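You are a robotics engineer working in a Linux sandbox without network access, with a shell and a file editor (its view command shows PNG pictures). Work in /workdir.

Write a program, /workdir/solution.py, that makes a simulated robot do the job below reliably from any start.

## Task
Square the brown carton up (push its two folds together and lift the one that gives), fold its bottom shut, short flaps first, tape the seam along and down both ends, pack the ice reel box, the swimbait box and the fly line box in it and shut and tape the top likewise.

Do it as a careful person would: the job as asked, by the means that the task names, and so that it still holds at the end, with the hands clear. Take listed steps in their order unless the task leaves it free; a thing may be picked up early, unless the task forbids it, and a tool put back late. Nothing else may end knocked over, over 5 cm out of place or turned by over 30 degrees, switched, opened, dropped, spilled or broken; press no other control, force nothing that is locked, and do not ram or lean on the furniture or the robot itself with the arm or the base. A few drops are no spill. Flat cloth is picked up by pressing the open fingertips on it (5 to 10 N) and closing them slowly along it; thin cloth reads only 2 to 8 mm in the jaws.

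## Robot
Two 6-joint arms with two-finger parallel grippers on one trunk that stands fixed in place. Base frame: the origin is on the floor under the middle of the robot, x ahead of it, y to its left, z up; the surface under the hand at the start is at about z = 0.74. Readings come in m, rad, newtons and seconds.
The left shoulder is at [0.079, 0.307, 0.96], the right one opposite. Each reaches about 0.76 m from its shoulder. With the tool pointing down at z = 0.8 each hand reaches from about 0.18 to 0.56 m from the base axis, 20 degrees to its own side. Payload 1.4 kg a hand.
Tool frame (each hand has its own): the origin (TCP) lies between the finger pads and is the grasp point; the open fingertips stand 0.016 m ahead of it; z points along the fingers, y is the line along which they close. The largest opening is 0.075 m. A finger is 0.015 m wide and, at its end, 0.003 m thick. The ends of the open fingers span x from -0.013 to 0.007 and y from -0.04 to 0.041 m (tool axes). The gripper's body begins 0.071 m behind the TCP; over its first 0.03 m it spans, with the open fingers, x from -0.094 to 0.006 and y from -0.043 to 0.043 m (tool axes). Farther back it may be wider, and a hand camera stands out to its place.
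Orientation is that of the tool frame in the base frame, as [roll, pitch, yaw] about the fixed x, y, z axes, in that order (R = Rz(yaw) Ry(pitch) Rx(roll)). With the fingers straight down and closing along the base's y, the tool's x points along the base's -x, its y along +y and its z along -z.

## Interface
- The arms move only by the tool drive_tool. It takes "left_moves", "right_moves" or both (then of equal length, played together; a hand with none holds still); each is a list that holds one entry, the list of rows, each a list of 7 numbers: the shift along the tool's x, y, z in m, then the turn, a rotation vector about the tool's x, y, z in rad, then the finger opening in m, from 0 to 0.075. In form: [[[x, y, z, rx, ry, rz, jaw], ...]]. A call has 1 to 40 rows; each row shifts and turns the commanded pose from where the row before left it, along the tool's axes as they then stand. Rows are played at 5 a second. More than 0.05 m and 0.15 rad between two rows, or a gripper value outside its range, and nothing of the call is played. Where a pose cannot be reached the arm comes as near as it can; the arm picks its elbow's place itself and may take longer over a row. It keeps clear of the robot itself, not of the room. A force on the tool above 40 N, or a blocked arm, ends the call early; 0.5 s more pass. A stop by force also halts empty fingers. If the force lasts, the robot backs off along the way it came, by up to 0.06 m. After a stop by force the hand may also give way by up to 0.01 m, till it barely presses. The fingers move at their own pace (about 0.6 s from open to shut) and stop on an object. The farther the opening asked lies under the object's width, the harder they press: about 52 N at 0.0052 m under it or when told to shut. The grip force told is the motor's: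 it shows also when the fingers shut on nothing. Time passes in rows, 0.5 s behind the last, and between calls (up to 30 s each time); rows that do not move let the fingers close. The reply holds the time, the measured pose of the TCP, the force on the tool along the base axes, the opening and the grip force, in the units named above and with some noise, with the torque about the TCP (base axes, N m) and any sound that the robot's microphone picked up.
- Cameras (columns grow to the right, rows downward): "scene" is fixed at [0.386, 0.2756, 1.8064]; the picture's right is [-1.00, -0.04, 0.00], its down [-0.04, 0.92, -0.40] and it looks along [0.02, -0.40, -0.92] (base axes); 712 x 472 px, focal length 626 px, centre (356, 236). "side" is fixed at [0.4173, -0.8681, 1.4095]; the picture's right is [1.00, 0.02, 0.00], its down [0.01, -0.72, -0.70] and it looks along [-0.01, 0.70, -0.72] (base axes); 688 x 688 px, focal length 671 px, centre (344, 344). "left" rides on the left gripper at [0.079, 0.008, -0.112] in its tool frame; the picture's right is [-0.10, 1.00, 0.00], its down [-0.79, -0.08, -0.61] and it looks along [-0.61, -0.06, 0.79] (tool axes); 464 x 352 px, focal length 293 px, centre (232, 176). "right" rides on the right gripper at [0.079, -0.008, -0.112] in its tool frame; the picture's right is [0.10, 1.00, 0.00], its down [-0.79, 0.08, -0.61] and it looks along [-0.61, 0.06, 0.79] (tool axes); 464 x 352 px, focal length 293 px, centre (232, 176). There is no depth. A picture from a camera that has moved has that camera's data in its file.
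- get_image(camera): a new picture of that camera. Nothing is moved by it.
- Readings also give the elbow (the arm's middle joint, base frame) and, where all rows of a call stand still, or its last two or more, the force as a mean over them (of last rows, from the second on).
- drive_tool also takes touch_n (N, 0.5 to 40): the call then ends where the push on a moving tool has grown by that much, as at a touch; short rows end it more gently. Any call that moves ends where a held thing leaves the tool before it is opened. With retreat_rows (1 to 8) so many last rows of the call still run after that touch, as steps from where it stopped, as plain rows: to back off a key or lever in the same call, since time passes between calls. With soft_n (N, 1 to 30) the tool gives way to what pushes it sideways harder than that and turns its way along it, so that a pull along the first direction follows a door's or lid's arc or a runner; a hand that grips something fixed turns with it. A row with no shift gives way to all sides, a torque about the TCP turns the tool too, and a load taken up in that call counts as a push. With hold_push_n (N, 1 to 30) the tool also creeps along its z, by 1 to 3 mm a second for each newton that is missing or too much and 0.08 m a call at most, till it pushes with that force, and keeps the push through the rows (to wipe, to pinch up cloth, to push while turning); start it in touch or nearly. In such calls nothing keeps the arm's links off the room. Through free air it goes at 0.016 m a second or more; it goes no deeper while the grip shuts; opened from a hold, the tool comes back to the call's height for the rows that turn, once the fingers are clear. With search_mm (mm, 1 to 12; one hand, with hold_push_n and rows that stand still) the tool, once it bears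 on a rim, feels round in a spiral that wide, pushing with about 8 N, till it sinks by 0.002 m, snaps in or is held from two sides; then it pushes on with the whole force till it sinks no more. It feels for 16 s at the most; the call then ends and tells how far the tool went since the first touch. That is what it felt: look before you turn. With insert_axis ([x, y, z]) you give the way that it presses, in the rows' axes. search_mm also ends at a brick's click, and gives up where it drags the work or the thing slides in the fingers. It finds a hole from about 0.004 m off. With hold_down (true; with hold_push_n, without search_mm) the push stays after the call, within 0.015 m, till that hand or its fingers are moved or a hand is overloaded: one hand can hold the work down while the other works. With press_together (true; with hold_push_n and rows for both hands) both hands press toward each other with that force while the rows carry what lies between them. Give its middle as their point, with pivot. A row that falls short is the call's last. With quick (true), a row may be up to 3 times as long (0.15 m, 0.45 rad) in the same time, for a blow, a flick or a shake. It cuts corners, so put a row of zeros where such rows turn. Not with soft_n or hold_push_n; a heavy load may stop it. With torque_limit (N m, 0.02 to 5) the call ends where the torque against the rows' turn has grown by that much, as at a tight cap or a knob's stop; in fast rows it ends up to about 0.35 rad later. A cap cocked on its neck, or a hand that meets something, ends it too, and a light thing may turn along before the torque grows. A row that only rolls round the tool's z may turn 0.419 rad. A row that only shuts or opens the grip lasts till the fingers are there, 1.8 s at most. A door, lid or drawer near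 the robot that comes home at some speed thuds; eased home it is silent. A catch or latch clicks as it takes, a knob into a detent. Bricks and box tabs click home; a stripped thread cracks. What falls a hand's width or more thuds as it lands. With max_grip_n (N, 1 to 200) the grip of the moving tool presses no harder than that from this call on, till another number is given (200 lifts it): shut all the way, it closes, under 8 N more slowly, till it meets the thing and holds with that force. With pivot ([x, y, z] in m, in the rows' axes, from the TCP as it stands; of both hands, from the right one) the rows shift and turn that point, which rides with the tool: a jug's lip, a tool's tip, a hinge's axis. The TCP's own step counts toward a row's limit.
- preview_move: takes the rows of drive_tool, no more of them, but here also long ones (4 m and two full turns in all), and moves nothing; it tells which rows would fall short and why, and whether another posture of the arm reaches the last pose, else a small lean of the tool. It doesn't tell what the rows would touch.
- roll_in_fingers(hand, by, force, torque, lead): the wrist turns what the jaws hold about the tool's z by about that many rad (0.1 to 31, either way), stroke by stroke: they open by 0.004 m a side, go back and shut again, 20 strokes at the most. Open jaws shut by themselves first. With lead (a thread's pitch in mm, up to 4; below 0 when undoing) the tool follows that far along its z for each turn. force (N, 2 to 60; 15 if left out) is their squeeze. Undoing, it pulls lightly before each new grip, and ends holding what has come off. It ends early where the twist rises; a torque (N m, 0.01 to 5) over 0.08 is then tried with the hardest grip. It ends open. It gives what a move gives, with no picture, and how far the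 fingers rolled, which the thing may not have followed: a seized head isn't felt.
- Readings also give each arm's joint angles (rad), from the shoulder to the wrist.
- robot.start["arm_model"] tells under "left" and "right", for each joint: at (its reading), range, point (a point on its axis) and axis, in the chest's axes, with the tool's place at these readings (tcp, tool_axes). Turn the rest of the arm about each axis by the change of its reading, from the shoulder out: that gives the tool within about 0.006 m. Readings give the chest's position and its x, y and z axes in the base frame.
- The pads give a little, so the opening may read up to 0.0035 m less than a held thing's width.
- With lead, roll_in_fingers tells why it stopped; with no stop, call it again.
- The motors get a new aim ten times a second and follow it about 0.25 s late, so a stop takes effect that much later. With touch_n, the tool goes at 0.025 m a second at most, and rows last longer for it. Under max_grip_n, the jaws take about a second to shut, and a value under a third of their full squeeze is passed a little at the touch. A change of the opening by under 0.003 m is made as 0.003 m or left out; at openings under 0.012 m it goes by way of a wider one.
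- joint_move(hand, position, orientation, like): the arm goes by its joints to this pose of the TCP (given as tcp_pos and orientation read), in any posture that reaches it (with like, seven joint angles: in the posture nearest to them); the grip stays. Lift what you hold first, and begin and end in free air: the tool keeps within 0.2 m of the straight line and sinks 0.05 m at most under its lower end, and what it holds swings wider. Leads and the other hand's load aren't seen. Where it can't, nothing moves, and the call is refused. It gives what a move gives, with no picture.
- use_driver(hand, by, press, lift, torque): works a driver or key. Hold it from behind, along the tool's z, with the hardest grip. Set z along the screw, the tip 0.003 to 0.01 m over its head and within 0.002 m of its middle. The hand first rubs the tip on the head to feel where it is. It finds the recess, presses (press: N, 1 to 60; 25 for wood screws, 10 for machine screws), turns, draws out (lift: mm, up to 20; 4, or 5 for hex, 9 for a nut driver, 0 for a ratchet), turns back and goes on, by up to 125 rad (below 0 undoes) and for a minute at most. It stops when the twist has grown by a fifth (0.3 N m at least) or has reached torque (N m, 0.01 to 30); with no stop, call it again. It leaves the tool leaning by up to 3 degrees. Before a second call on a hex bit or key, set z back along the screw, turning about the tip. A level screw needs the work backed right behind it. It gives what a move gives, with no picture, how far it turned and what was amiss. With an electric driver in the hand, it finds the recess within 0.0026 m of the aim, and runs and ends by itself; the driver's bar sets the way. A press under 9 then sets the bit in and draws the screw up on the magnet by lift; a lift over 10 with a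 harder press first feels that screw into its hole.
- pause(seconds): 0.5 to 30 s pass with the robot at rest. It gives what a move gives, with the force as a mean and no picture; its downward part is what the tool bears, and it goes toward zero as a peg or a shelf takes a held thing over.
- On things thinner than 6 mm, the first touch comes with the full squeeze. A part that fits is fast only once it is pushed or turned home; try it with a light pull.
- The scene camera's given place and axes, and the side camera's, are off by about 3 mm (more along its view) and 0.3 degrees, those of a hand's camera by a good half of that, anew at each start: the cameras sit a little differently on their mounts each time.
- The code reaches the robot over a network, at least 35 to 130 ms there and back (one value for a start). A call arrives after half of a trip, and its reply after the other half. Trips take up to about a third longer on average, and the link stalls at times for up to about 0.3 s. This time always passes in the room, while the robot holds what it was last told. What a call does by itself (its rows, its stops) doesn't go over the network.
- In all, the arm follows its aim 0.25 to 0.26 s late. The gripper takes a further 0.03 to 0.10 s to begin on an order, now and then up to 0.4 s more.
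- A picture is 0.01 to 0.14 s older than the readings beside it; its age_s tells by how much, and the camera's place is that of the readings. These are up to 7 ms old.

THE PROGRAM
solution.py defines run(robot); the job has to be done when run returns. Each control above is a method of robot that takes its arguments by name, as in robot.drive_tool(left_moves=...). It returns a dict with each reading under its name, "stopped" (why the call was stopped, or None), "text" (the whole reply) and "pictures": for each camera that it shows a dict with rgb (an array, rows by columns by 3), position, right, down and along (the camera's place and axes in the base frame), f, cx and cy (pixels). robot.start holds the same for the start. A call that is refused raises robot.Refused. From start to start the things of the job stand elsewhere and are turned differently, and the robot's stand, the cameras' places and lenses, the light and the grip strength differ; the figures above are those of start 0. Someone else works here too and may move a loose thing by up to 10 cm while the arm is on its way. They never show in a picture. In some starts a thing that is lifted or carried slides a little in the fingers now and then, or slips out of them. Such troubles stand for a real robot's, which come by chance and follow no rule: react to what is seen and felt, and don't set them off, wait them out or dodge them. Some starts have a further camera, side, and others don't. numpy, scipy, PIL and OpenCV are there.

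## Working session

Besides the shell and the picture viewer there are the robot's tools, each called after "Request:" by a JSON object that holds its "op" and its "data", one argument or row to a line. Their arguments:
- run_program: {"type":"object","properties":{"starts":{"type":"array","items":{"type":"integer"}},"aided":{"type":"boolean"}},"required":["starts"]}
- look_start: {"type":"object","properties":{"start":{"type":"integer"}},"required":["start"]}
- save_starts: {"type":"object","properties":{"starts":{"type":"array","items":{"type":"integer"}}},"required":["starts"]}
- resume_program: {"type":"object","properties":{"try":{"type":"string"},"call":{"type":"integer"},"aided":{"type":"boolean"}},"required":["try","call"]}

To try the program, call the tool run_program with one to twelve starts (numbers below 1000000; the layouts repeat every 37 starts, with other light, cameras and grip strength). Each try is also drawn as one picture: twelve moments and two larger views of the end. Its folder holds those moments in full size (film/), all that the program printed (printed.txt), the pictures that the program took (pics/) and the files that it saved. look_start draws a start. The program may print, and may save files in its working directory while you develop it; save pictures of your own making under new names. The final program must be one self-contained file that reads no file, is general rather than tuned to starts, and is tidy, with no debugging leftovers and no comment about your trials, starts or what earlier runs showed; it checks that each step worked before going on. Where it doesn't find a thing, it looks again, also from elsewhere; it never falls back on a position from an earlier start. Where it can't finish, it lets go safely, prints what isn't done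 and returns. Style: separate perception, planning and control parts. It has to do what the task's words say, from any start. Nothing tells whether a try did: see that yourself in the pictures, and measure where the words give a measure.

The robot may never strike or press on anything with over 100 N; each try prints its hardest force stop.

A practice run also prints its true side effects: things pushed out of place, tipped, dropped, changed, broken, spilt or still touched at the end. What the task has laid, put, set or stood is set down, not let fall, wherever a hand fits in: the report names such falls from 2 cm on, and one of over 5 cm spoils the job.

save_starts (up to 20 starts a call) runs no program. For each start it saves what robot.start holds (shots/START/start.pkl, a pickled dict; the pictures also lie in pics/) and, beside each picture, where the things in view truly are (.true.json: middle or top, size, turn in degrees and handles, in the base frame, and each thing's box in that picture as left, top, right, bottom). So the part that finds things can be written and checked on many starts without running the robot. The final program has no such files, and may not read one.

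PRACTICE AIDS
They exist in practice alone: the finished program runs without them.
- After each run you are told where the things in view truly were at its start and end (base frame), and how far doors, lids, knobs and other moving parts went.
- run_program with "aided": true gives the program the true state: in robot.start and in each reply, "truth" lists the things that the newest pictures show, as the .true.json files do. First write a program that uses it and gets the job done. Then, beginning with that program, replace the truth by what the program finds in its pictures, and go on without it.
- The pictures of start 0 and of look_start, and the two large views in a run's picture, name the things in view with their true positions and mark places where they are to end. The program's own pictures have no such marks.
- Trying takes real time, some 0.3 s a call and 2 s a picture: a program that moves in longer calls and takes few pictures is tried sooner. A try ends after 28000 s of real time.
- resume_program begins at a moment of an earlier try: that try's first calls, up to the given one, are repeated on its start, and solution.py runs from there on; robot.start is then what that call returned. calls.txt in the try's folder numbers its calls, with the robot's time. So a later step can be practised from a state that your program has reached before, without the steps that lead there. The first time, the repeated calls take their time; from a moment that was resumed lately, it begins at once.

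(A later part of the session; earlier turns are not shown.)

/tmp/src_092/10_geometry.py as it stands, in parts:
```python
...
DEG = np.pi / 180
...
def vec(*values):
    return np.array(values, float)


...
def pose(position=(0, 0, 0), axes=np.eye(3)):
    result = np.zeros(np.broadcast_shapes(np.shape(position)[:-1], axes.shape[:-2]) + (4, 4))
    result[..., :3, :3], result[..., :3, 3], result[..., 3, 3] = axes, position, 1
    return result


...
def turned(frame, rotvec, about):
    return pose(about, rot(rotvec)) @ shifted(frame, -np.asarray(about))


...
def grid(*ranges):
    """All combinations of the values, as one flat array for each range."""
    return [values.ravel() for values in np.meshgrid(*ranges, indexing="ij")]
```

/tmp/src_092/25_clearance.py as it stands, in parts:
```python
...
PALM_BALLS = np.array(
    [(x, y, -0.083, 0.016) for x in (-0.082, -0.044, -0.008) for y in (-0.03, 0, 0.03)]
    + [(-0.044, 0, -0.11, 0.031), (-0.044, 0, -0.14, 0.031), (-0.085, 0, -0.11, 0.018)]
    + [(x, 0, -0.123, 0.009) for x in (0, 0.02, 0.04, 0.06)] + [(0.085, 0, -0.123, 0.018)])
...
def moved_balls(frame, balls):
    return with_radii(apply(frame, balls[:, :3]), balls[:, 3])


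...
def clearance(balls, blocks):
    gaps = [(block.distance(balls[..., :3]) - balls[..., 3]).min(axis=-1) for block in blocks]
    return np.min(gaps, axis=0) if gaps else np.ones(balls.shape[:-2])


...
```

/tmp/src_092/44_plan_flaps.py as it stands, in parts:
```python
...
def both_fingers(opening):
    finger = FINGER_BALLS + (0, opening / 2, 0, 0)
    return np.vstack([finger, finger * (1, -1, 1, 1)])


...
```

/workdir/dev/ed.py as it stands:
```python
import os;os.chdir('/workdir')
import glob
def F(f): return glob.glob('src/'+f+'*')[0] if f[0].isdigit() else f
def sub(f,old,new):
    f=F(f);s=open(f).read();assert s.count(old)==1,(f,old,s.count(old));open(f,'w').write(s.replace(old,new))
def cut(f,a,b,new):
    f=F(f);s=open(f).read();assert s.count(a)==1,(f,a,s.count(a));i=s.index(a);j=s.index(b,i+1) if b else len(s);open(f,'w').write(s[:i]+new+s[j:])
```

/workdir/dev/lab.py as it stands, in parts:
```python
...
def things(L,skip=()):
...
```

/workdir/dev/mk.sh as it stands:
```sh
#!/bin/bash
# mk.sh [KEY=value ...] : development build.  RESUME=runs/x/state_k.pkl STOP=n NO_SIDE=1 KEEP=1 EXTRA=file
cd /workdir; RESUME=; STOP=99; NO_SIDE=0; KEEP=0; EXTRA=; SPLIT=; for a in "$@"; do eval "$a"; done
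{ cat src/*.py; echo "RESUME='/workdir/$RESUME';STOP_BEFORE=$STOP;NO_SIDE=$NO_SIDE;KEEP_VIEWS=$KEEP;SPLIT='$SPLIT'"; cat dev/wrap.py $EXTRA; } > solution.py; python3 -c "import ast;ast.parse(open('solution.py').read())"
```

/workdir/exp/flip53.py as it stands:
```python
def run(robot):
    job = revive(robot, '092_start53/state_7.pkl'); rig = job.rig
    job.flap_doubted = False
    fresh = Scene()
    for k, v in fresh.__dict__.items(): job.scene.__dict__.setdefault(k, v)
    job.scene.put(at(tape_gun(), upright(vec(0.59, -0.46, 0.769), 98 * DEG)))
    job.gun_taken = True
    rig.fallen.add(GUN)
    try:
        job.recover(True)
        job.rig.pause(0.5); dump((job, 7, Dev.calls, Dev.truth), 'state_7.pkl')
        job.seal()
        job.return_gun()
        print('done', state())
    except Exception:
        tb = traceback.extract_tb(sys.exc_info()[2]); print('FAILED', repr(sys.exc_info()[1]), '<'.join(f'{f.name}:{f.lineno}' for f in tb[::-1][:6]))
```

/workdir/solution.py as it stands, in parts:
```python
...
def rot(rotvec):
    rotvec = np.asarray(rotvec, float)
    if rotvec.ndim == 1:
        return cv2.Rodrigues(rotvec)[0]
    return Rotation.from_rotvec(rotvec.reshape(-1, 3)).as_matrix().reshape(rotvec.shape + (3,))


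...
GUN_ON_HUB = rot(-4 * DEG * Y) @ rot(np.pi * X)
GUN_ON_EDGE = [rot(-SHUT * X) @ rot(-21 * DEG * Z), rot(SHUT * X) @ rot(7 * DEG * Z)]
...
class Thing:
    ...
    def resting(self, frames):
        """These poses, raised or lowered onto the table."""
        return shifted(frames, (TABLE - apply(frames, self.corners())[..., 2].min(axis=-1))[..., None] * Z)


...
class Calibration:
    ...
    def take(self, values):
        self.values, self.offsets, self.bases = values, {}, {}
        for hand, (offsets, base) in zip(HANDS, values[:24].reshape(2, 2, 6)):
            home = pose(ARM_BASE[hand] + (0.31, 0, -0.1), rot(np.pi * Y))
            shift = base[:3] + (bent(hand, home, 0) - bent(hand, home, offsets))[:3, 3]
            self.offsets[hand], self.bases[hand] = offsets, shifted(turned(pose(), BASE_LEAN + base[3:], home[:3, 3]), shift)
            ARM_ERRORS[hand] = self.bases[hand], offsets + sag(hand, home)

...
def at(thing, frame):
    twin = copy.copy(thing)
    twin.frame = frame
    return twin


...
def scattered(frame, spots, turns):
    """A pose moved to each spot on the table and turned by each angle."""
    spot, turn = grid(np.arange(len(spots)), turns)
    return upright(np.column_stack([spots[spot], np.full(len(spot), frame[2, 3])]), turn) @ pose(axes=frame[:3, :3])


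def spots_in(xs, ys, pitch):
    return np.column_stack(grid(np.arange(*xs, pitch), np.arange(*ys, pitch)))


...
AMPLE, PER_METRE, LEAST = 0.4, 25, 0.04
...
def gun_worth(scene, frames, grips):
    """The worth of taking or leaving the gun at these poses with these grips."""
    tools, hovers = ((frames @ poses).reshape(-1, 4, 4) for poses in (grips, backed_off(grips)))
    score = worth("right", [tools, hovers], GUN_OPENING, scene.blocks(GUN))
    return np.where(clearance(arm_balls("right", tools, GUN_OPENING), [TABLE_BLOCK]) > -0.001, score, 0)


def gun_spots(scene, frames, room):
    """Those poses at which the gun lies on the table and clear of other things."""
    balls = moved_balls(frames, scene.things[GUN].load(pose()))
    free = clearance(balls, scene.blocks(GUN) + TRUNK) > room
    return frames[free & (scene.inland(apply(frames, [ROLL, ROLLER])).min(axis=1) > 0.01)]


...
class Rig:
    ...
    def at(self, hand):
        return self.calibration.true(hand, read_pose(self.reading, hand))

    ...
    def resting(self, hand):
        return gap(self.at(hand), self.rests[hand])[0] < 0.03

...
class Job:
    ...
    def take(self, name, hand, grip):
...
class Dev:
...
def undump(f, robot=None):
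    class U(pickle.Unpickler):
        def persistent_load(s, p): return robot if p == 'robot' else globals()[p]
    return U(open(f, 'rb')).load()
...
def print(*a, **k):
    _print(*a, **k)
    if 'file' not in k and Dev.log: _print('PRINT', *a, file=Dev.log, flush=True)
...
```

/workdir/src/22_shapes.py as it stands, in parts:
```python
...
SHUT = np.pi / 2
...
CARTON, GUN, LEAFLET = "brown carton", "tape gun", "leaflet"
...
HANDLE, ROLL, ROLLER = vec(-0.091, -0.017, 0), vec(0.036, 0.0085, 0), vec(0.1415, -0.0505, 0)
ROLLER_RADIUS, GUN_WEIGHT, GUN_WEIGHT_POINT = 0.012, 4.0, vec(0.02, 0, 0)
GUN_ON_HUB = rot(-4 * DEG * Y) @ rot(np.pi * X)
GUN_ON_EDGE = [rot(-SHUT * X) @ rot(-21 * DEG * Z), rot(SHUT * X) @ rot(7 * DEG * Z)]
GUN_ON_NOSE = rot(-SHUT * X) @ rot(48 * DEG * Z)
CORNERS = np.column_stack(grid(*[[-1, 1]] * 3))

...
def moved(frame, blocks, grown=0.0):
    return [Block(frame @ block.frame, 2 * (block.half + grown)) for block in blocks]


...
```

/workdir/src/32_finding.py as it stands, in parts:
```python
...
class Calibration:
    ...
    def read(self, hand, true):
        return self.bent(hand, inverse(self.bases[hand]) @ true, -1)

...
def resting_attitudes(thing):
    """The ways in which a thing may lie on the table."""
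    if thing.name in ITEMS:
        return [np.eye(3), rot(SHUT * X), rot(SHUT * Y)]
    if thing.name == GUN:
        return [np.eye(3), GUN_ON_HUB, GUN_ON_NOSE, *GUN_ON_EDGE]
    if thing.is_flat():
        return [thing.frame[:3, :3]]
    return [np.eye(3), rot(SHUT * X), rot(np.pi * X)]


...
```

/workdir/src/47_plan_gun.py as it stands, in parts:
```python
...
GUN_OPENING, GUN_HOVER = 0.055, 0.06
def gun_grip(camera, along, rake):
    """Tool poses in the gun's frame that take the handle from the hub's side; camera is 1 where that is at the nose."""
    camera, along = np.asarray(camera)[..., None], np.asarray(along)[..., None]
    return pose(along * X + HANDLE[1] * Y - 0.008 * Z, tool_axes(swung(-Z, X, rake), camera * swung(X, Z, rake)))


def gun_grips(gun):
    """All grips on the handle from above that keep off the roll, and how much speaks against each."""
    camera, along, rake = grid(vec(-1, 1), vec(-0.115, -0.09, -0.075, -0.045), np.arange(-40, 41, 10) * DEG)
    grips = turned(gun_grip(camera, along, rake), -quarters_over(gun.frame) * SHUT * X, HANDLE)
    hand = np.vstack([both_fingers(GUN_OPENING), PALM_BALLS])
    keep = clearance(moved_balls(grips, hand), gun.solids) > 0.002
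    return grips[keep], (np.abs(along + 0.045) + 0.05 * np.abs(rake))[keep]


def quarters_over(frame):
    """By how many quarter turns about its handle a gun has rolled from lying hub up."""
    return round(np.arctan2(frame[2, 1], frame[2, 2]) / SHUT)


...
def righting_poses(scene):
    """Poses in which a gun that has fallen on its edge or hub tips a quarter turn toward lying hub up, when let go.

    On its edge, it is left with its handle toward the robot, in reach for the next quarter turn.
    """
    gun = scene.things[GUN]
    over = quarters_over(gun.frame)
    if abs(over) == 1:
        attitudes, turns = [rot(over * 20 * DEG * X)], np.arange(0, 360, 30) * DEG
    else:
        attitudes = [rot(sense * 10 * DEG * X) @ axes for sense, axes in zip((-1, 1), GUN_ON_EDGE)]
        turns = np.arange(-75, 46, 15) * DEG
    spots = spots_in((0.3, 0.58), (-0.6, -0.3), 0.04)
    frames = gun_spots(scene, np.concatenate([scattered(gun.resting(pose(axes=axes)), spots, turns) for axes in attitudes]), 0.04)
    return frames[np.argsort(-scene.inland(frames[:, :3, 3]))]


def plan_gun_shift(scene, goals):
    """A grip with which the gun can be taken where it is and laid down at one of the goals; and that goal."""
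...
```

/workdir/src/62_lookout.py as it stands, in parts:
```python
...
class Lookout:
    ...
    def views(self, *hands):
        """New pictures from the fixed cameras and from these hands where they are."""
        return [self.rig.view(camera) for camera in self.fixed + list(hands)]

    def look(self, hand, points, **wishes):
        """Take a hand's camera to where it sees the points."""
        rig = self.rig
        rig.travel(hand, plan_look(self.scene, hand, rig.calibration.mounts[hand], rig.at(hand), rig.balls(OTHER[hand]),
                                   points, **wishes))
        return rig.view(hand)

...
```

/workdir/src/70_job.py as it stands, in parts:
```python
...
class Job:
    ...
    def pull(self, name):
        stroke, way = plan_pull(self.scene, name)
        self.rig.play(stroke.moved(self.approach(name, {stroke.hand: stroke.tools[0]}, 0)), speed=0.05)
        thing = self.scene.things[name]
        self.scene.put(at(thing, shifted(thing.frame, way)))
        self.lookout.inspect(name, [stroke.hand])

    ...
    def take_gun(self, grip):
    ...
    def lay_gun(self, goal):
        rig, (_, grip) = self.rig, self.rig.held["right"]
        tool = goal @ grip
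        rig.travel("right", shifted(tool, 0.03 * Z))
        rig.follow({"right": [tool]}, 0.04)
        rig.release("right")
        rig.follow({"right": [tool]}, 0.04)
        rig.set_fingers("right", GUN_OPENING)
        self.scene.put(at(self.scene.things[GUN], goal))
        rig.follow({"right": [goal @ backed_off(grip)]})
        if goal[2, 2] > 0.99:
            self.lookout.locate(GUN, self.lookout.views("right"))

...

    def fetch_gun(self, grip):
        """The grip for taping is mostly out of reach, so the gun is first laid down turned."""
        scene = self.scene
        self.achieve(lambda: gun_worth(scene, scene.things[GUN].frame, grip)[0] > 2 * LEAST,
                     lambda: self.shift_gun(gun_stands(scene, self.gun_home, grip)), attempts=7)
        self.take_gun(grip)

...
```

Request:
{"op": "resume_program", "data": {
  "try": "092_start53",
  "call": 332,
  "aided": true
}}

```text
start 53: the program ran to its end; ended at 957 s after 148 calls; force stops 0; side effects: none; picture: runs/094_start53/film.png
truly, at the start (base frame, m): brown carton middle [0.499, -0.126, 0.742], turned -78.0 degrees; ice reel box middle [0.498, 0.075, 0.76], turned -73.0 degrees; brown carton inside top [0.455, -0.135, 0.818], turned -78.0 degrees; swimbait box middle [0.624, 0.073, 0.755], turned -47.0 degrees; fly line box middle [0.571, 0.24, 0.757], turned -104.0 degrees; brown carton front bottom flap middle [0.412, -0.145, 0.742], turned to 0.0 degrees (shut 90.0, open 0.0); brown carton left bottom flap middle [0.408, -0.11, 0.748], turned to 0.0 degrees (shut 90.0, open 0.0); brown carton back bottom flap middle [0.444, -0.291, 0.751], turned to 0.0 degrees (shut 90.0, open 0.0); brown carton left wall middle [0.491, -0.092, 0.748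], turned to 2.0 degrees (shut 90.0, open 0.0); brown carton right bottom flap middle [0.455, -0.325, 0.744], turned to -0.0 degrees (shut 90.0, open 0.0); brown carton back wall middle [0.531, -0.272, 0.751], turned to 178.0 degrees (shut 90.0, open 0.0); brown carton right wall middle [0.538, -0.307, 0.744], turned to 2.0 degrees (shut 90.0, open 0.0); brown carton left top flap middle [0.574, -0.074, 0.748], turned to 0.0 degrees (shut 90.0, open 0.0); brown carton front top flap middle [0.586, -0.107, 0.742], turned to 0.0 degrees (shut 90.0, open 0.0); brown carton back top flap middle [0.618, -0.253, 0.751], turned to 0.0 degrees (shut 90.0, open 0.0); brown carton right top flap middle [0.621, -0.289, 0.744], turned to -0.0 degrees (shut 90.0, open 0.0)
truly, at the end (base frame, m): brown carton middle [0.485, -0.086, 0.866], turned 141.0 degrees; ice reel box middle [0.441, 0.3, 0.76], turned -43.0 degrees; swimbait box middle [0.517, 0.374, 0.755], turned -17.0 degrees; fly line box middle [0.571, 0.24, 0.757], turned -104.0 degrees; brown carton back wall middle [0.383, -0.201, 0.866], turned to 92.6 degrees (shut 90.0, open 0.0); brown carton back bottom flap middle [0.407, -0.172, 0.917], turned to 90.3 degrees (shut 90.0, open 0.0); brown carton back top flap middle [0.384, -0.201, 0.778], turned to 0.9 degrees (shut 90.0, open 0.0); brown carton left bottom flap middle [0.492, -0.189, 0.913], turned to 90.1 degrees (shut 90.0, open 0.0); brown carton left wall middle [0.521, -0.214, 0.866], turned to 87.4 degrees (shut 90.0, open 0.0); brown carton right bottom flap middle [0.375, -0.099, 0.913], turned to 90.0 degrees (shut 90.0, open 0.0); brown carton front bottom flap middle [0.461, -0.116, 0.917], turned to 90.3 degrees (shut 90.0, open 0.0); brown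 carton left top flap middle [0.52, -0.213, 0.782], turned to 1.4 degrees (shut 90.0, open 0.0); brown carton right wall middle [0.347, -0.074, 0.866], turned to 87.4 degrees (shut 90.0, open 0.0); red tape gun middle [0.566, -0.553, 0.769], turned 10.0 degrees; brown carton right top flap middle [0.347, -0.073, 0.782], turned to 0.0 degrees (shut 90.0, open 0.0)
truly, parts that move: brown carton front bottom flap turns from 90 (shut) to 0 (open) degrees: 0 at the start, 0 to 90.3 on the way, 90.3 at the end; brown carton left bottom flap turns from 90 (shut) to 0 (open) degrees: 0 at the start, 0 to 90.3 on the way, 90.1 at the end; brown carton back bottom flap turns from 90 (shut) to 0 (open) degrees: 0 at the start, 0 to 90.4 on the way, 90.3 at the end; brown carton left wall turns from 90 (shut) to 0 (open) degrees: 2 at the start, 2 to 87.5 on the way, 87.4 at the end; brown carton right bottom flap turns from 90 (shut) to 0 (open) degrees: -0 at the start, -0 to 90.1 on the way, 90 at the end; brown carton back wall turns from 90 (shut) to 0 (open) degrees: 178 at the start, 92.5 to 178 on the way, 92.6 at the end; brown carton right wall turns from 90 (shut) to 0 (open) degrees: 2 at the start, 2 to 87.5 on the way, 87.4 at the end; brown carton left top flap turns from 90 (shut) to 0 (open) degrees: 0 at the start, 0 to 1.4 on the way, 1.4 at the end
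trying again: the grip has missed the tape gun
done w87 b 90 90 90 90 t 1 0 1? 1 @0.485,-0.086,0.866 y141 t90
```

```bash
cd /workdir; cut -c1-200 runs/094_start53/log.txt | grep -v "   fit" | sed -n 10,75p
```

```text
[9 678s] LOC ice reel box (0.439,0.299,0.760,137) ['sc'] err[-1.7 -0.6  0. ] -0.2d tilt0 
[9 678s] LOC fly line box (0.568,0.236,0.757,76) ['sc'] err[-3.2 -3.9  0.5] +0.1d tilt0 
[9 678s] LOC swimbait box (0.508,0.375,0.755,162) ['sc'] err[-8.8  1.3  0. ] -0.9d tilt0 
[10 680s] pause (0.5,) w87 b 90 89 48 44 t 0 -0 2 1 @0.501,-0.133,0.866 y141 t90
[11 686s] approach:2725>travel | r[ 0.502 -0.529  0.822] e[-2. -0.  3.] 0.3d F[ 1. -1.  0.] g55 
[13 686s]    find tape gun 72 98 0.73 2
[13 686s] LOC tape gun (0.487,-0.472,0.770,130) ['sc', 'ri'] err[-9.9 -0.8  2.7] +2.7d tilt176 
[14 688s]    MOVED tape gun [0.497, -0.471, 0.767] 127.0 -> [0.492, -0.465, 0.767] 129.0 176
[14 688s] take_gun:2985 | r[ 0.51  -0.524  0.763] e[ 8. -8.  5.] 2.2d F[ 1. -2.  3.] g55 w87 b 90 89 48 44 t 0 -0 2 1 @0.501,-0.133,0.866 y141 t90
[15 690s]    MOVED tape gun [0.492, -0.465, 0.767] 129.0 -> [0.487, -0.465, 0.767] 129.0 176
[15 690s] fingers right 21.7mm 56.1N
[16 691s] take_gun:2993 | r[ 0.503 -0.52   0.787] e[-3. -3. -6.] 1.0d F[ 1. -0. -4.] g22 held[17.  1. -2.] w87 b 90 89 48 44 t 0 -0 2 1 @0.501,-0.133,0.866 y141 t90
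[17 700s] lay_gun:2998>travel | r[ 0.35  -0.363  0.823] e[-5. -1. -3.] 3.6d F[ 0. -1. -4.] g22 held[24.  0. -1.] 
[18 701s] lay_gun:2999 | r[ 0.349 -0.362  0.792] e[-6. -0. -3.] 3.7d F[-0.  0. -4.] g22 held[24.  1. -3.] w87 b 90 89 48 44 t 0 -0 2 1 @0.501,-0.133,0.866 y141 t90
[19 702s] lay_gun:3001 | r[ 0.348 -0.362  0.789] e[-4. -1. -1.] 2.0d F[-0. -2. -2.] g22 w87 b 90 89 48 44 t 0 -0 2 1 @0.501,-0.133,0.866 y141 t90
[20 704s]    MOVED tape gun [0.399, -0.408, 0.795] -42.0 -> [0.399, -0.413, 0.787] -48.0 90
[20 704s] fingers right 54.8mm 0.1N
[21 705s]    MOVED tape gun [0.399, -0.413, 0.787] -48.0 -> [0.378, -0.429, 0.791] -22.0 90
[21 705s] lay_gun:3004 | r[ 0.312 -0.408  0.799] e[ 2. -6. -1.] 0.7d F[ 0.  1. -0.] g55 w87 b 90 89 48 44 t 0 -0 2 1 @0.501,-0.133,0.866 y141 t90
[22 711s]    MOVED tape gun [0.378, -0.429, 0.791] -22.0 -> [0.358, -0.322, 0.767] -15.0 174
[22 711s] shift_gun:3018>travel | r[ 0.266 -0.442  0.962] e[-0. -1.  2.] 0.4d F[ 0. -1.  0.] g55 
[23 714s] look_over:2477>travel | r[ 0.276 -0.388  1.101] e[-0. -2.  0.] 0.6d F[1. 1. 0.] g55 
[25 714s]    find tape gun 75 91 0.82 2
[25 714s] FOUND tape gun (0.356,-0.324,0.770,-15) err[-1.9 -1.9  2.7] +0.1d tilt174 
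[26 721s] approach:2725>travel | r[ 0.284 -0.291  0.816] e[-0. -4. -0.] 0.8d F[ 1.  0. -1.] g55 
[28 721s] LOC tape gun (0.362,-0.324,0.770,-15) ['sc', 'ri'] err[ 3.5 -2.3  2.7] -0.2d tilt174 
[29 723s]    MOVED tape gun [0.358, -0.322, 0.767] -15.0 -> [0.364, -0.325, 0.767] -15.0 174
[29 723s] take_gun:2985 | r[ 0.285 -0.292  0.761] e[-9. -3.  5.] 2.0d F[-2.  0.  6.] g55 w87 b 90 89 48 44 t 1 0 1 0 @0.483,-0.087,0.866 y142 t90
[30 725s]    MOVED tape gun [0.364, -0.325, 0.767] -15.0 -> [0.366, -0.33, 0.767] -15.0 174
[30 725s] fingers right 21.7mm 56.1N
[31 726s] take_gun:2993 | r[ 0.292 -0.291  0.788] e[-9. -1.  0.] 2.1d F[ 1.  0. -6.] g22 held[-12.  -1.   6.] w87 b 90 89 48 44 t 1 0 1 0 @0.483,-0.087,0.866 y142 t90
[32 731s] lay_gun:2998>travel | r[ 0.527 -0.488  0.812] e[ -3.   0. -10.] 6.1d F[-0. -0. -3.] g22 held[-14.  -1.   9.] 
[33 733s] lay_gun:2999 | r[ 0.526 -0.488  0.782] e[ -4.   0. -10.] 6.2d F[-1.  1. -2.] g22 held[-13.   0.   9.] w87 b 90 89 48 44 t 1 0 1 0 @0.483,-0.087,0.866 y142 t90
[34 734s] lay_gun:3001 | r[ 0.524 -0.486  0.779] e[-2. -2. -0.] 1.5d F[ 1. -0. -2.] g22 w87 b 90 89 48 44 t 1 0 1 0 @0.483,-0.087,0.866 y142 t90
[35 736s]    MOVED tape gun [0.552, -0.571, 0.793] -75.0 -> [0.548, -0.574, 0.789] -81.0 90
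[35 736s] fingers right 54.8mm 0.0N
[36 737s] lay_gun:3004 | r[ 0.466 -0.5    0.787] e[-3. -0. -2.] 1.2d F[-0.  0. -2.] g55 w87 b 90 89 48 44 t 1 0 1 0 @0.483,-0.087,0.866 y142 t90
[37 740s] shift_gun:3018>travel | r[ 0.268 -0.444  0.962] e[ 1. -3.  2.] 0.2d F[ 2. -1.  1.] g55 
[38 742s] look_over:2477>travel | r[ 0.385 -0.446  0.939] e[-1.  1.  2.] 0.9d F[-2. -0. -0.] g55 
[40 742s]    find tape gun 79 97 0.81 2
[40 742s] FOUND tape gun (0.542,-0.575,0.789,-81) err[-5.5 -0.9  0.4] -0.3d tilt90 
[41 747s] approach:2725>travel | r[ 0.531 -0.512  0.841] e[-1. -3.  3.] 0.7d F[-1.  1.  0.] g55 
[42 748s] approach:2725>travel | r[ 0.53  -0.508  0.833] e[-2.  1. -4.] 0.7d F[ 3. -1. -0.] g55 
[44 748s] LOC tape gun (0.545,-0.577,0.789,-81) ['sc', 'ri'] err[-2.7 -3.2  0.4] -0.1d tilt90 
[45 750s]    MOVED tape gun [0.548, -0.574, 0.789] -81.0 -> [0.514, -0.593, 0.769] -128.0 0
[45 750s] take_gun:2985 | r[ 0.533 -0.53   0.782] e[-5.  2.  0.] 1.3d F[-0. -0.  0.] g55 f4:gun0-3 w87 b 90 89 48 44 t 1 0 1 0 @0.483,-0.087,0.866 y142 t90
[46 752s]    MOVED tape gun [0.514, -0.593, 0.769] -128.0 -> [0.566, -0.601, 0.769] -82.0 0
[46 752s] fingers right 21.7mm 55.8N
[47 754s] fingers right 54.8mm 0.0N
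PRINT trying again: the grip has missed the tape gun
[48 755s] withdraw:2437 | l[0.369 0.074 0.987] e[-1. -0. -1.] 0.4d F[ 1.  1. -0.] g0 | r[ 0.535 -0.53   0.779] e[-2.  1. -3.] 0.4d F[ 2. -1. -0.] g55 w87 b 90 89 48 44 t 1 0 1 0 @0.483,-0.087,0.866 y1
[49 757s] withdraw:2446 | r[ 0.532 -0.496  0.858] e[ 1.  3. -5.] 0.4d F[ 0.  0. -0.] g55 w87 b 90 89 48 44 t 1 0 1 0 @0.483,-0.087,0.866 y142 t90
[50 760s] clear_hands:2704>travel | l[0.266 0.441 0.963] e[-0. -1.  3.] 0.6d F[ 0. -0.  1.] g0 
[51 763s] clear_hands:2704>travel | r[ 0.264 -0.439  0.96 ] e[-2.  2. -0.] 0.4d F[ 1. -1. -0.] g55 
[52 763s]    find brown carton 75 88 0.85 1
[52 763s] LOC brown carton (0.429,-0.148,0.867,-39) ['sc'] err[-3.4 -3.8  1. ] -0.9d lean-2.1 up[90. 88. 50. 43.]  w87 b 90 89 48 44 t 1 0 1? 0 @0.483,-0.087,0.866 y142 t90
[55 769s] look_on_flaps:2582>travel | r[ 0.478 -0.284  1.098] e[ 2.  2. -1.] 0.4d F[-1. -0. -1.] g55 
[57 773s] look_on_flaps:2582>travel | l[ 0.46  -0.054  1.055] e[-3. -3.  1.] 0.7d F[ 1. -1. -1.] g0 
[58 774s] look_on_flaps:2582>travel | l[ 0.464 -0.051  1.054] e[1. 0. 0.] 0.4d F[-2.  1. -0.] g0 
[60 774s] LOC brown carton (0.431,-0.145,0.867,-39) ['ri', 'le', 'sc'] err[-1.7 -0.4  1. ] -0.1d lean-2.6 up[90. 88. 49. 43.]  w87 b 90 89 48 44 t 1 0 1 0 @0.483,-0.087,0.866 y142 t90
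[60 774s] FLAPS (0.431,-0.145,0.867,-39) err[-1.7 -0.4  1. ] -0.1d lean-2.6 up[90. 88. 49. 43.]  w87 b 90 89 48 44 t 1 0 1 0 @0.483,-0.087,0.866 y142 t90
[60 774s]    find tape gun 9 35 0.26 1
[60 774s]    find tape gun 71 87 0.82 1
[60 774s] FOUND tape gun (0.566,-0.607,0.769,-80) err[ 0.4 -5.6  0. ] +1.7d tilt0 (stale)
[60 774s] LOC tape gun (0.566,-0.607,0.769,-80) ['sc'] err[ 0.4 -5.6  0. ] +1.7d tilt0 (stale)
[60 774s] LOC ice reel box (0.439,0.299,0.760,137) ['sc'] err[-1.7 -0.6  0. ] -0.2d tilt0 
```

```bash
cd /workdir; cat > /tmp/e1.py <<'E'
exec(open('/workdir/dev/ed.py').read())
cut('47','def gun_grips','def quarters_over','''def gun_grips(gun):
    """All grips on the handle from above that keep off the roll and the plate, and how much speaks against each."""
    camera, along, rake = grid(vec(-1, 1), vec(-0.115, -0.09, -0.075, -0.045), np.arange(-40, 41, 10) * DEG)
    over = quarters_over(gun.frame)
    grips = turned(gun_grip(camera, along, rake), -over * SHUT * X, HANDLE)
    hand = moved_balls(grips, np.vstack([both_fingers(GUN_OPENING), PALM_BALLS]))
    keep = clearance(hand, gun.solids + moved(pose(), gun.screens[:1] if over else [], 0.008)) > 0.002
    return grips[keep], (np.abs(along + 0.045) + 0.05 * np.abs(rake))[keep]


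''')
cut('70','''        if goal[2, 2] > 0.99:''','''    def fetch_gun''','''        look = self.lookout.locate if goal[2, 2] > 0.99 else self.lookout.find_anew
        look(GUN, self.lookout.views("right"))

    def shift_gun(self, goals):
        """Lay the gun down at one of these poses; one that has fallen is first drawn into reach and righted."""
        if quarters_over(self.scene.things[GUN].frame):
            goals = righting_poses(self.scene)
        try:
            grip, goal = plan_gun_shift(self.scene, goals)
        except NoWay:
            return self.pull(GUN)
        self.take_gun(grip)
        self.lay_gun(goal)

''')
E
python3 /tmp/e1.py; sed -i 's/        job.seal()/        job.achieve(lambda: quarters_over(job.scene.things[GUN].frame) == 0, lambda: job.shift_gun(None), 5)/' exp/flip53.py; bash dev/mk.sh NO_SIDE=1 EXTRA=exp/flip53.py
```

```text
(no output)
```

Request:
{"op": "resume_program", "data": {
  "try": "092_start53",
  "call": 332,
  "aided": true
}}

```text
start 53: the program ran to its end; ended at 758 s after 56 calls; force stops 0; side effects: none; picture: runs/095_start53/film.png
truly, at the start (base frame, m): brown carton middle [0.499, -0.126, 0.742], turned -78.0 degrees; ice reel box middle [0.498, 0.075, 0.76], turned -73.0 degrees; brown carton inside top [0.455, -0.135, 0.818], turned -78.0 degrees; swimbait box middle [0.624, 0.073, 0.755], turned -47.0 degrees; fly line box middle [0.571, 0.24, 0.757], turned -104.0 degrees; brown carton front bottom flap middle [0.412, -0.145, 0.742], turned to 0.0 degrees (shut 90.0, open 0.0); brown carton left bottom flap middle [0.408, -0.11, 0.748], turned to 0.0 degrees (shut 90.0, open 0.0); brown carton back bottom flap middle [0.444, -0.291, 0.751], turned to 0.0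 degrees (shut 90.0, open 0.0); brown carton left wall middle [0.491, -0.092, 0.748], turned to 2.0 degrees (shut 90.0, open 0.0); brown carton right bottom flap middle [0.455, -0.325, 0.744], turned to -0.0 degrees (shut 90.0, open 0.0); brown carton back wall middle [0.531, -0.272, 0.751], turned to 178.0 degrees (shut 90.0, open 0.0); brown carton right wall middle [0.538, -0.307, 0.744], turned to 2.0 degrees (shut 90.0, open 0.0); brown carton left top flap middle [0.574, -0.074, 0.748], turned to 0.0 degrees (shut 90.0, open 0.0); brown carton front top flap middle [0.586, -0.107, 0.742], turned to 0.0 degrees (shut 90.0, open 0.0); brown carton back top flap middle [0.618, -0.253, 0.751], turned to 0.0 degrees (shut 90.0, open 0.0); brown carton right top flap middle [0.621, -0.289, 0.744], turned to -0.0 degrees (shut 90.0, open 0.0)
truly, at the end (base frame, m): brown carton middle [0.501, -0.133, 0.866], turned 141.0 degrees; ice reel box middle [0.441, 0.3, 0.76], turned -43.0 degrees; brown carton inside top [0.453, -0.193, 0.911], turned 141.0 degrees; swimbait box middle [0.517, 0.374, 0.755], turned -17.0 degrees; fly line box middle [0.571, 0.24, 0.757], turned -104.0 degrees; brown carton back wall middle [0.4, -0.249, 0.866], turned to 92.6 degrees (shut 90.0, open 0.0); brown carton back bottom flap middle [0.417, -0.228, 0.944], turned to 44.5 degrees (shut 90.0, open 0.0); red tape gun middle [0.452, -0.461, 0.767], turned 118.0 degrees; brown carton right wall middle [0.363, -0.121, 0.866], turned to 87.4 degrees (shut 90.0, open 0.0); brown carton right bottom flap middle [0.392, -0.146, 0.914], turned to 88.6 degrees (shut 90.0, open 0.0); brown carton back top flap middle [0.401, -0.249, 0.778], turned to 0.6 degrees (shut 90.0, open 0.0); brown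 carton left bottom flap middle [0.509, -0.236, 0.913], turned to 89.9 degrees (shut 90.0, open 0.0); brown carton left wall middle [0.538, -0.261, 0.866], turned to 87.4 degrees (shut 90.0, open 0.0); brown carton front bottom flap middle [0.484, -0.155, 0.943], turned to 47.6 degrees (shut 90.0, open 0.0); brown carton right top flap middle [0.363, -0.121, 0.782], turned to -0.0 degrees (shut 90.0, open 0.0); brown carton left top flap middle [0.538, -0.261, 0.782], turned to 0.0 degrees (shut 90.0, open 0.0)
truly, parts that move: brown carton front bottom flap turns from 90 (shut) to 0 (open) degrees: 0 at the start, 0 to 47.6 on the way, 47.6 at the end; brown carton left bottom flap turns from 90 (shut) to 0 (open) degrees: 0 at the start, 0 to 89.9 on the way, 89.9 at the end; brown carton back bottom flap turns from 90 (shut) to 0 (open) degrees: 0 at the start, 0 to 44.5 on the way, 44.5 at the end; brown carton left wall turns from 90 (shut) to 0 (open) degrees: 2 at the start, 2 to 87.4 on the way, 87.4 at the end; brown carton right bottom flap turns from 90 (shut) to 0 (open) degrees: -0 at the start, -0 to 88.6 on the way, 88.6 at the end; brown carton back wall turns from 90 (shut) to 0 (open) degrees: 178 at the start, 92.6 to 178 on the way, 92.6 at the end; brown carton right wall turns from 90 (shut) to 0 (open) degrees: 2 at the start, 2 to 87.4 on the way, 87.4 at the end; brown carton left top flap turns from 90 (shut) to 0 (open) degrees: 0 at the start, 0 to 0 on the way, 0 at the end
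FAILED Stuck('too many attempts have failed') achieve:2690<run:3346
```

```bash
cd /workdir; cut -c1-170 runs/095_start53/log.txt | grep -v "   fit" | sed -n 14,85p
```

```text
[11 687s] approach:2726>travel | r[ 0.471 -0.447  0.853] e[-0. -1.  2.] 0.7d F[ 1. -1.  0.] g0 
[13 687s] LOC tape gun (0.490,-0.467,0.770,127) ['sc', 'ri'] err[-7.3  4.2  2.7] +0.5d tilt176 
[14 693s]    MOVED tape gun [0.497, -0.471, 0.767] 127.0 -> [0.469, -0.441, 0.769] 94.0 180
[14 693s] pull:2770 | r[ 0.473 -0.384  0.851] e[-1. -1. -0.] 0.7d F[ 0. -1. -1.] g0 w87 b 90 89 48 44 t 0 -0 2 1 @0.501,-0.133,0.866 y141 t90
[15 693s]    find tape gun 61 68 0.90 1
[16 695s] inspect:2560>travel | r[ 0.38  -0.42   0.941] e[-0. -5. -2.] 0.4d F[ 1.  0. -0.] g0 
[17 696s] inspect:2560>travel | r[ 0.38  -0.415  0.944] e[-1.  1.  1.] 0.4d F[ 0. -0.  0.] g0 
[19 696s] LOC tape gun (0.465,-0.442,0.770,96) ['ri', 'sc'] err[-4.1 -1.1  0.7] +2.4d tilt180 
[20 701s] approach:2726>travel | r[ 0.465 -0.403  0.855] e[-3.  2.  5.] 0.8d F[-0. -1.  1.] g0 
[21 702s] approach:2726>travel | r[ 0.468 -0.404  0.85 ] e[ 0.  1. -0.] 0.3d F[-1.  1.  0.] g0 
[23 702s]    find tape gun 72 101 0.71 2
[23 702s] LOC tape gun (0.464,-0.443,0.770,95) ['sc', 'ri'] err[-4.8 -1.6  0.7] +0.9d tilt180 
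[24 708s]    MOVED tape gun [0.469, -0.441, 0.769] 94.0 -> [0.452, -0.461, 0.767] 118.0 176
[24 708s] pull:2770 | r[ 0.434 -0.438  0.846] e[ 2.  2. -5.] 0.4d F[-0.  0. -1.] g0 w87 b 90 89 48 44 t 0 -0 2 1 @0.501,-0.133,0.866 y141 t90
[26 710s] inspect:2560>travel | r[ 0.4   -0.334  0.988] e[ 3. -0. -4.] 0.8d F[1. 0. 0.] g0 
[27 711s] inspect:2560>travel | r[ 0.396 -0.334  0.991] e[-1.  1. -0.] 0.5d F[-1.  1. -0.] g0 
[29 711s] LOC tape gun (0.443,-0.470,0.770,118) ['ri', 'sc'] err[-9.1 -8.9  2.7] +0.2d tilt176 
[30 718s] approach:2726>travel | r[ 0.429 -0.431  0.852] e[-3.  4.  2.] 0.6d F[-2.  0.  0.] g0 
[31 719s] approach:2726>travel | r[ 0.431 -0.434  0.85 ] e[-0.  0.  0.] 0.2d F[-2.  0.  0.] g0 
[33 719s] LOC tape gun (0.443,-0.469,0.770,118) ['sc', 'ri'] err[-8.7 -8.5  2.7] +0.4d tilt176 
[34 725s] pull:2770 | r[ 0.511 -0.455  0.849] e[ 2. -0. -2.] 0.3d F[0. 1. 0.] g0 w87 b 90? 89 48 44 t 0 -0 2 1 @0.501,-0.133,0.866 y141 t90
[35 725s]    find tape gun 61 73 0.84 1
[36 728s] inspect:2560>travel | r[ 0.341 -0.409  0.942] e[ 4. -1.  0.] 0.6d F[ 1. -1.  1.] g0 
[37 730s] inspect:2560>travel | r[ 0.337 -0.407  0.941] e[-1.  1. -0.] 0.4d F[1. 0. 0.] g0 
[39 730s] LOC tape gun (0.450,-0.466,0.770,118) ['ri', 'sc'] err[-2.2 -5.   2.7] -0.2d tilt176 
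[40 733s] approach:2726>travel | r[ 0.437 -0.428  0.849] e[-4.  1. -2.] 0.8d F[-1.  1. -1.] g0 
[41 734s] approach:2726>travel | r[ 0.441 -0.43   0.852] e[ 1. -1.  1.] 0.4d F[-2.  0. -0.] g0 
[43 734s] LOC tape gun (0.447,-0.468,0.770,118) ['sc', 'ri'] err[-5.2 -7.1  2.7] -0.1d tilt176 
[44 740s] pull:2770 | r[ 0.488 -0.432  0.848] e[ 0. -1. -2.] 0.7d F[ 0.  0. -1.] g0 w87 b 90 89 48 44 t 0 -0 2 1 @0.501,-0.133,0.866 y141 t90
[46 742s] inspect:2560>travel | r[ 0.337 -0.408  0.941] e[-0. -0. -0.] 0.7d F[ 1. -1.  0.] g0 
[48 742s] LOC tape gun (0.450,-0.466,0.770,118) ['ri', 'sc'] err[-1.7 -5.1  2.7] -0.4d tilt176 
[49 748s] approach:2726>travel | r[ 0.439 -0.429  0.852] e[-1. -2.  2.] 0.5d F[-1.  1.  1.] g0 
[51 748s] LOC tape gun (0.445,-0.469,0.770,118) ['sc', 'ri'] err[-6.5 -7.7  2.7] -0.0d tilt176 
[52 753s] pull:2770 | r[ 0.484 -0.444  0.85 ] e[ 0. -2. -0.] 0.3d F[ 1.  1. -1.] g0 w87 b 90 89 48 44 t 0 -0 2 1 @0.501,-0.133,0.866 y141 t90
[53 753s]    find tape gun 62 74 0.84 1
[54 757s] inspect:2560>travel | r[ 0.338 -0.41   0.941] e[ 1. -3. -0.] 0.6d F[ 1. -1.  0.] g0 
[56 757s] LOC tape gun (0.450,-0.466,0.770,118) ['ri', 'sc'] err[-2.3 -5.3  2.7] -0.2d tilt176 
PRINT FAILED Stuck('too many attempts have failed') achieve:2690<run:3346
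```

```bash
cd /workdir; cat > /tmp/g1.py <<'E'
exec(open('/workdir/solution.py').read()); Dev.log=open('/dev/null','w')
job=undump('/workdir/runs/093_start53/state_7.pkl')[0]; job.rig.calibration.take(job.rig.calibration.values)
scene=job.scene; gun=scene.things[GUN]
def grips_of(gun,margin,alongs):
    camera, along, rake = grid(vec(-1, 1), vec(*alongs), np.arange(-40, 41, 10) * DEG)
    over = quarters_over(gun.frame)
    grips = turned(gun_grip(camera, along, rake), -over * SHUT * X, HANDLE)
    hand = moved_balls(grips, np.vstack([both_fingers(GUN_OPENING), PALM_BALLS]))
    keep = clearance(hand, gun.solids + moved(pose(), gun.screens[:1] if over and margin is not None else [], margin or 0)) > 0.002
    return grips[keep],camera[keep],along[keep],rake[keep]
hub=at(gun,gun.resting(pose(axes=GUN_ON_HUB)))
spots = spots_in((0.3, 0.58), (-0.6, -0.3), 0.04)
g,c,a,r=grips_of(hub,0.003,(-0.13,-0.115,-0.09,-0.075,-0.045))
print(len(g))
for tilt in (10,20):
  for sense,axes in zip((-1,1),GUN_ON_EDGE):
    for yaw in range(-120,91,30):
        fr=gun_spots(scene,scattered(gun.resting(pose(axes=rot(sense*tilt*DEG*X)@axes)),spots,vec(yaw)*DEG),0.04)
        w=gun_worth(scene,fr[:,None],g).reshape(len(fr),-1).max(0)
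        print(tilt,sense,yaw,len(fr),' '.join(f"{'+' if c[k]>0 else '-'}{-a[k]*1000:.0f}/{r[k]/DEG:.0f}" for k in np.flatnonzero(w>LEAST))[:170])
print('take')
for yaw in range(0,360,30):
    f=scattered(hub.frame,np.array([[.48,-.47]]),vec(yaw)*DEG)[0]
    w=gun_worth(scene,f,g); print(yaw,' '.join(f"{'+' if c[k]>0 else '-'}{-a[k]*1000:.0f}/{r[k]/DEG:.0f}" for k in np.flatnonzero(w>LEAST))[:200])
E
python3 /tmp/g1.py
```

```text
46
10 -1 -120 17 
10 -1 -90 22 
10 -1 -60 30 
10 -1 -30 38 
10 -1 0 36 
10 -1 30 34 
10 -1 60 24 
10 -1 90 18 
10 1 -120 18 
10 1 -90 21 
10 1 -60 28 
10 1 -30 36 
10 1 0 37 
10 1 30 32 
10 1 60 22 
10 1 90 19 
20 -1 -120 18 -90/20 +75/-20
20 -1 -90 23 -90/20
20 -1 -60 31 -90/20 +75/-20
20 -1 -30 38 -90/20 +75/-20
20 -1 0 36 
20 -1 30 31 
20 -1 60 22 
20 -1 90 18 
20 1 -120 18 
20 1 -90 21 
20 1 -60 28 
20 1 -30 36 
20 1 0 35 
20 1 30 33 
20 1 60 22 
20 1 90 15 
take
0 -130/40 -115/30 -115/40 -90/20 -90/30 -90/40 -75/30 -75/40
30 -130/40 -115/30 -115/40 -90/20 -90/30 -90/40 -75/30 -75/40 +90/-10 +75/0 +45/20
60 -115/30 -115/40 -90/20 -90/30 -90/40 -75/30 -75/40 +90/-30 +90/-20 +90/-10 +75/-20 +75/-10 +75/0 +45/20
90 +90/-30 +90/-20 +90/-10 +75/-20 +75/-10 +75/0
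120 +90/-30 +90/-20 +75/-20
150 +90/-30 +90/-20 +75/-20
180 +90/-30 +90/-20 +75/-20
210 +90/-30 +90/-20 +75/-20
240 -90/20 +90/-30 +90/-20 +90/-10 +75/-20 +75/-10 +75/0
270 
300 -90/20
330 -130/40 -115/30 -115/40 -90/20 -90/30 -90/40 -75/30 -75/40
```

```bash
cd /workdir; python3 - <<'E'
s=open('/tmp/g1.py').read()
s=s.replace("for tilt in (10,20):","for tilt in (10,15):").replace("zip((-1,1),GUN_ON_EDGE)","zip((-1,1),[rot(-SHUT*X)@rot(-3*DEG*Z),rot(SHUT*X)@rot(-9*DEG*Z)])").split("print('take')")[0]
exec(s)
E
```

```text
46
10 -1 -120 17 -130/10 -130/20 -130/30 -115/10 -115/20 -115/30 -115/40 -90/20 -90/30 -90/40 -75/30 -75/40 +130/-30 +130/-20 +115/-30 +115/-20 +115/-10 +115/0 +90/-30 +90/-20 +90/-10 +90
10 -1 -90 21 -130/0 -115/0 +130/-30 +130/-20 +115/-30 +115/-20 +115/-10 +90/-30 +90/-20 +90/-10 +75/-20 +75/-10
10 -1 -60 29 -130/0 -130/10 -130/20 -115/0 -115/10 -115/20 -115/30 -90/20 -90/30 -75/30 -75/40 +130/-20 +130/-10 +90/20 +75/10 +75/20 +45/20
10 -1 -30 36 -130/0 -130/10 -130/20 -130/30 -130/40 -115/0 -115/10 -115/20 -115/30 -115/40 -90/20 -90/30 -90/40 -75/30 -75/40 +130/-10 +130/40 +115/-10 +115/0 +115/10 +115/20 +115/30 
10 -1 0 34 -90/40 -75/40 +90/40
10 -1 30 33 
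10 -1 60 22 
10 -1 90 16 
10 1 -120 17 
10 1 -90 20 
10 1 -60 29 -75/40
10 1 -30 37 -130/0 -130/10 -130/20 -130/30 -130/40 -115/0 -115/10 -115/20 -115/30 -115/40 -90/20 -90/30 -90/40 -75/30 -75/40
10 1 0 35 -130/0 -130/10 -130/20 -130/30 -130/40 -115/0 -115/10 -115/20 -115/30 -115/40 -90/20 -90/30 -90/40 -75/30 -75/40 +130/0 +130/10 +130/20 +115/0 +115/10 +115/20 +90/0 +90/1
10 1 30 33 -130/0 -130/10 -130/20 -130/30 -130/40 -115/0 -115/10 -115/20 -115/30 -115/40 -90/20 -90/30 -90/40 -75/30 -75/40 +130/-30 +130/20 +130/30 +130/40 +115/-30 +115/-20 +115/2
10 1 60 22 -130/0 -130/10 -130/20 -130/30 -130/40 -115/0 -115/10 -115/20 -115/30 -115/40 -90/20 -90/30 -90/40 -75/30 -75/40 +130/-30 +130/-20 +130/-10 +130/0 +130/10 +130/20 +130/30
10 1 90 16 -130/0 -115/0 +130/-30 +130/-20 +130/-10 +130/0 +130/10 +130/20 +115/-30 +115/-20 +115/-10 +115/0 +115/10 +115/20 +115/30 +90/-30 +90/-20 +90/-10 +90/0 +90/10 +90/20 +90/
15 -1 -120 18 -130/0 -130/10 -130/20 -130/30 -115/0 -115/10 -115/20 -115/30 -115/40 -90/20 -90/30 -90/40 -75/30 -75/40 +130/-30 +130/-20 +130/-10 +130/0 +130/10 +130/20 +115/-30 +115/-
15 -1 -90 21 -130/0 -130/10 -130/20 -115/0 -115/10 -115/20 -90/20 -90/30 -75/30 +130/-30 +130/-20 +130/-10 +130/0 +115/-30 +115/-20 +115/-10 +115/0 +115/10 +90/-30 +90/-20 +90/-10 +90
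15 -1 -60 29 -130/0 -130/10 -130/20 -130/30 -115/0 -115/10 -115/20 -115/30 -115/40 -90/20 -90/30 -90/40 -75/30 -75/40 +90/20 +90/30 +75/20 +75/30 +45/20
15 -1 -30 36 -130/0 -130/10 -130/20 -130/30 -130/40 -115/0 -115/10 -115/20 -115/30 -115/40 -90/20 -90/30 -90/40 -75/30 -75/40 +130/-20 +130/-10 +130/0 +130/10 +130/30 +115/-10 +115/0 
15 -1 0 34 -130/40 -115/40 -90/40 -75/40 +130/30 +130/40 +115/40 +90/30 +90/40 +75/30
15 -1 30 33 
15 -1 60 22 
15 -1 90 16 
15 1 -120 17 
15 1 -90 20 
15 1 -60 29 -90/30 -75/30 -75/40
15 1 -30 37 -130/0 -130/10 -130/20 -130/30 -130/40 -115/0 -115/10 -115/20 -115/30 -115/40 -90/20 -90/30 -90/40 -75/30 -75/40
15 1 0 34 -130/0 -130/10 -130/20 -130/30 -130/40 -115/0 -115/10 -115/20 -115/30 -115/40 -90/20 -90/30 -90/40 -75/30 -75/40 +130/0 +130/10 +130/20 +130/30 +130/40 +115/0 +115/10 +11
15 1 30 33 -130/0 -130/10 -130/20 -130/30 -130/40 -115/0 -115/10 -115/20 -115/30 -115/40 -90/20 -90/30 -90/40 -75/30 -75/40 +130/-30 +130/-20 +130/-10 +130/0 +130/10 +130/20 +130/30
15 1 60 22 -130/0 -130/10 -130/20 -130/30 -130/40 -115/0 -115/10 -115/20 -115/30 -115/40 -90/20 -90/30 -90/40 -75/30 -75/40 +130/-30 +130/-20 +130/-10 +130/0 +130/10 +130/20 +130/30
15 1 90 17 +130/-30 +130/-20 +130/-10 +130/0 +130/10 +130/20 +130/30 +115/-30 +115/-20 +115/-10 +115/0 +115/10 +115/20 +115/30 +90/-30 +90/-20 +90/-10 +90/0 +90/10 +90/20 +90/30 +75
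```

```bash
cd /workdir; cat > /tmp/e1.py <<'E'
exec(open('/workdir/dev/ed.py').read())
sub('47','if over else [], 0.008))','if over else [], 0.003))')
sub('47','''        attitudes = [rot(sense * 10 * DEG * X) @ axes for sense, axes in zip((-1, 1), GUN_ON_EDGE)]
        turns = np.arange(-75, 46, 15) * DEG
''','''        attitudes = [rot(roll * DEG * X) @ rot(pitch * DEG * Z) for roll, pitch in ((-102, -3), (102, -9))]
        turns = np.arange(-105, 61, 15) * DEG
''')
sub('22','''GUN_ON_HUB = rot(-4 * DEG * Y) @ rot(np.pi * X)
GUN_ON_EDGE = [rot(-SHUT * X) @ rot(-21 * DEG * Z), rot(SHUT * X) @ rot(7 * DEG * Z)]
GUN_ON_NOSE = rot(-SHUT * X) @ rot(48 * DEG * Z)
''','''GUN_ON_HUB = rot(-4 * DEG * Y) @ rot(np.pi * X)
GUN_ON_EDGE = [rot(roll * X) @ rot(pitch * DEG * Z) for roll, pitch in ((-SHUT, -21), (-SHUT, 48), (SHUT, 7))]
''')
sub('32','GUN_ON_HUB, GUN_ON_NOSE, *GUN_ON_EDGE]','GUN_ON_HUB, *GUN_ON_EDGE]')
E
python3 /tmp/e1.py;  bash dev/mk.sh NO_SIDE=1 EXTRA=exp/flip53.py
```

```text
(no output)
```

Request:
{"op": "resume_program", "data": {
  "try": "092_start53",
  "call": 332,
  "aided": true
}}

```text
start 53: the program ran to its end; ended at 779 s after 47 calls; force stops 0; side effects: none; picture: runs/096_start53/film.png
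truly, at the start (base frame, m): brown carton middle [0.499, -0.126, 0.742], turned -78.0 degrees; ice reel box middle [0.498, 0.075, 0.76], turned -73.0 degrees; brown carton inside top [0.455, -0.135, 0.818], turned -78.0 degrees; swimbait box middle [0.624, 0.073, 0.755], turned -47.0 degrees; fly line box middle [0.571, 0.24, 0.757], turned -104.0 degrees; brown carton front bottom flap middle [0.412, -0.145, 0.742], turned to 0.0 degrees (shut 90.0, open 0.0); brown carton left bottom flap middle [0.408, -0.11, 0.748], turned to 0.0 degrees (shut 90.0, open 0.0); brown carton back bottom flap middle [0.444, -0.291, 0.751], turned to 0.0 degrees (shut 90.0, open 0.0); brown carton left wall middle [0.491, -0.092, 0.748], turned to 2.0 degrees (shut 90.0, open 0.0); brown carton right bottom flap middle [0.455, -0.325, 0.744], turned to -0.0 degrees (shut 90.0, open 0.0); brown carton back wall middle [0.531, -0.272, 0.751], turned to 178.0 degrees (shut 90.0, open 0.0); brown carton right wall middle [0.538, -0.307, 0.744], turned to 2.0 degrees (shut 90.0, open 0.0); brown carton left top flap middle [0.574, -0.074, 0.748], turned to 0.0 degrees (shut 90.0, open 0.0); brown carton front top flap middle [0.586, -0.107, 0.742], turned to 0.0 degrees (shut 90.0, open 0.0); brown carton back top flap middle [0.618, -0.253, 0.751], turned to 0.0 degrees (shut 90.0, open 0.0); brown carton right top flap middle [0.621, -0.289, 0.744], turned to -0.0 degrees (shut 90.0, open 0.0)
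truly, at the end (base frame, m): ice reel box middle [0.441, 0.3, 0.76], turned -43.0 degrees; swimbait box middle [0.517, 0.374, 0.755], turned -17.0 degrees; fly line box middle [0.571, 0.24, 0.757], turned -104.0 degrees; red tape gun middle [0.493, -0.587, 0.767], turned 23.0 degrees; brown carton left top flap middle [0.538, -0.261, 0.782], turned to 0.0 degrees (shut 90.0, open 0.0); brown carton left wall middle [0.538, -0.261, 0.866], turned to 87.4 degrees (shut 90.0, open 0.0); brown carton back top flap middle [0.401, -0.249, 0.778], turned to 0.6 degrees (shut 90.0, open 0.0); brown carton back wall middle [0.4, -0.249, 0.866], turned to 92.6 degrees (shut 90.0, open 0.0); brown carton back bottom flap middle [0.417, -0.228, 0.944], turned to 44.5 degrees (shut 90.0, open 0.0); brown carton front top flap middle [0.5, -0.134, 0.778], turned to 2.1 degrees (shut 90.0, open 0.0); brown carton front bottom flap middle [0.484, -0.155, 0.943], turned to 47.6 degrees (shut 90.0, open 0.0); brown carton right top flap middle [0.363, -0.121, 0.782], turned to -0.0 degrees (shut 90.0, open 0.0); brown carton right wall middle [0.363, -0.121, 0.866], turned to 87.4 degrees (shut 90.0, open 0.0)
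truly, parts that move: brown carton front bottom flap turns from 90 (shut) to 0 (open) degrees: 0 at the start, 0 to 47.6 on the way, 47.6 at the end; brown carton left bottom flap turns from 90 (shut) to 0 (open) degrees: 0 at the start, 0 to 89.9 on the way, 89.9 at the end; brown carton back bottom flap turns from 90 (shut) to 0 (open) degrees: 0 at the start, 0 to 44.5 on the way, 44.5 at the end; brown carton left wall turns from 90 (shut) to 0 (open) degrees: 2 at the start, 2 to 87.4 on the way, 87.4 at the end; brown carton right bottom flap turns from 90 (shut) to 0 (open) degrees: -0 at the start, -0 to 88.6 on the way, 88.6 at the end; brown carton back wall turns from 90 (shut) to 0 (open) degrees: 178 at the start, 92.6 to 178 on the way, 92.6 at the end; brown carton right wall turns from 90 (shut) to 0 (open) degrees: 2 at the start, 2 to 87.4 on the way, 87.4 at the end; brown carton left top flap turns from 90 (shut) to 0 (open) degrees: 0 at the start, 0 to 0 on the way, 0 at the end
FAILED Stuck('the tape gun is nowhere to be seen') search:2524<f:3200<find_anew:2549<lay_gun:3006<shift_gun:3017<<lambda>:3345
```

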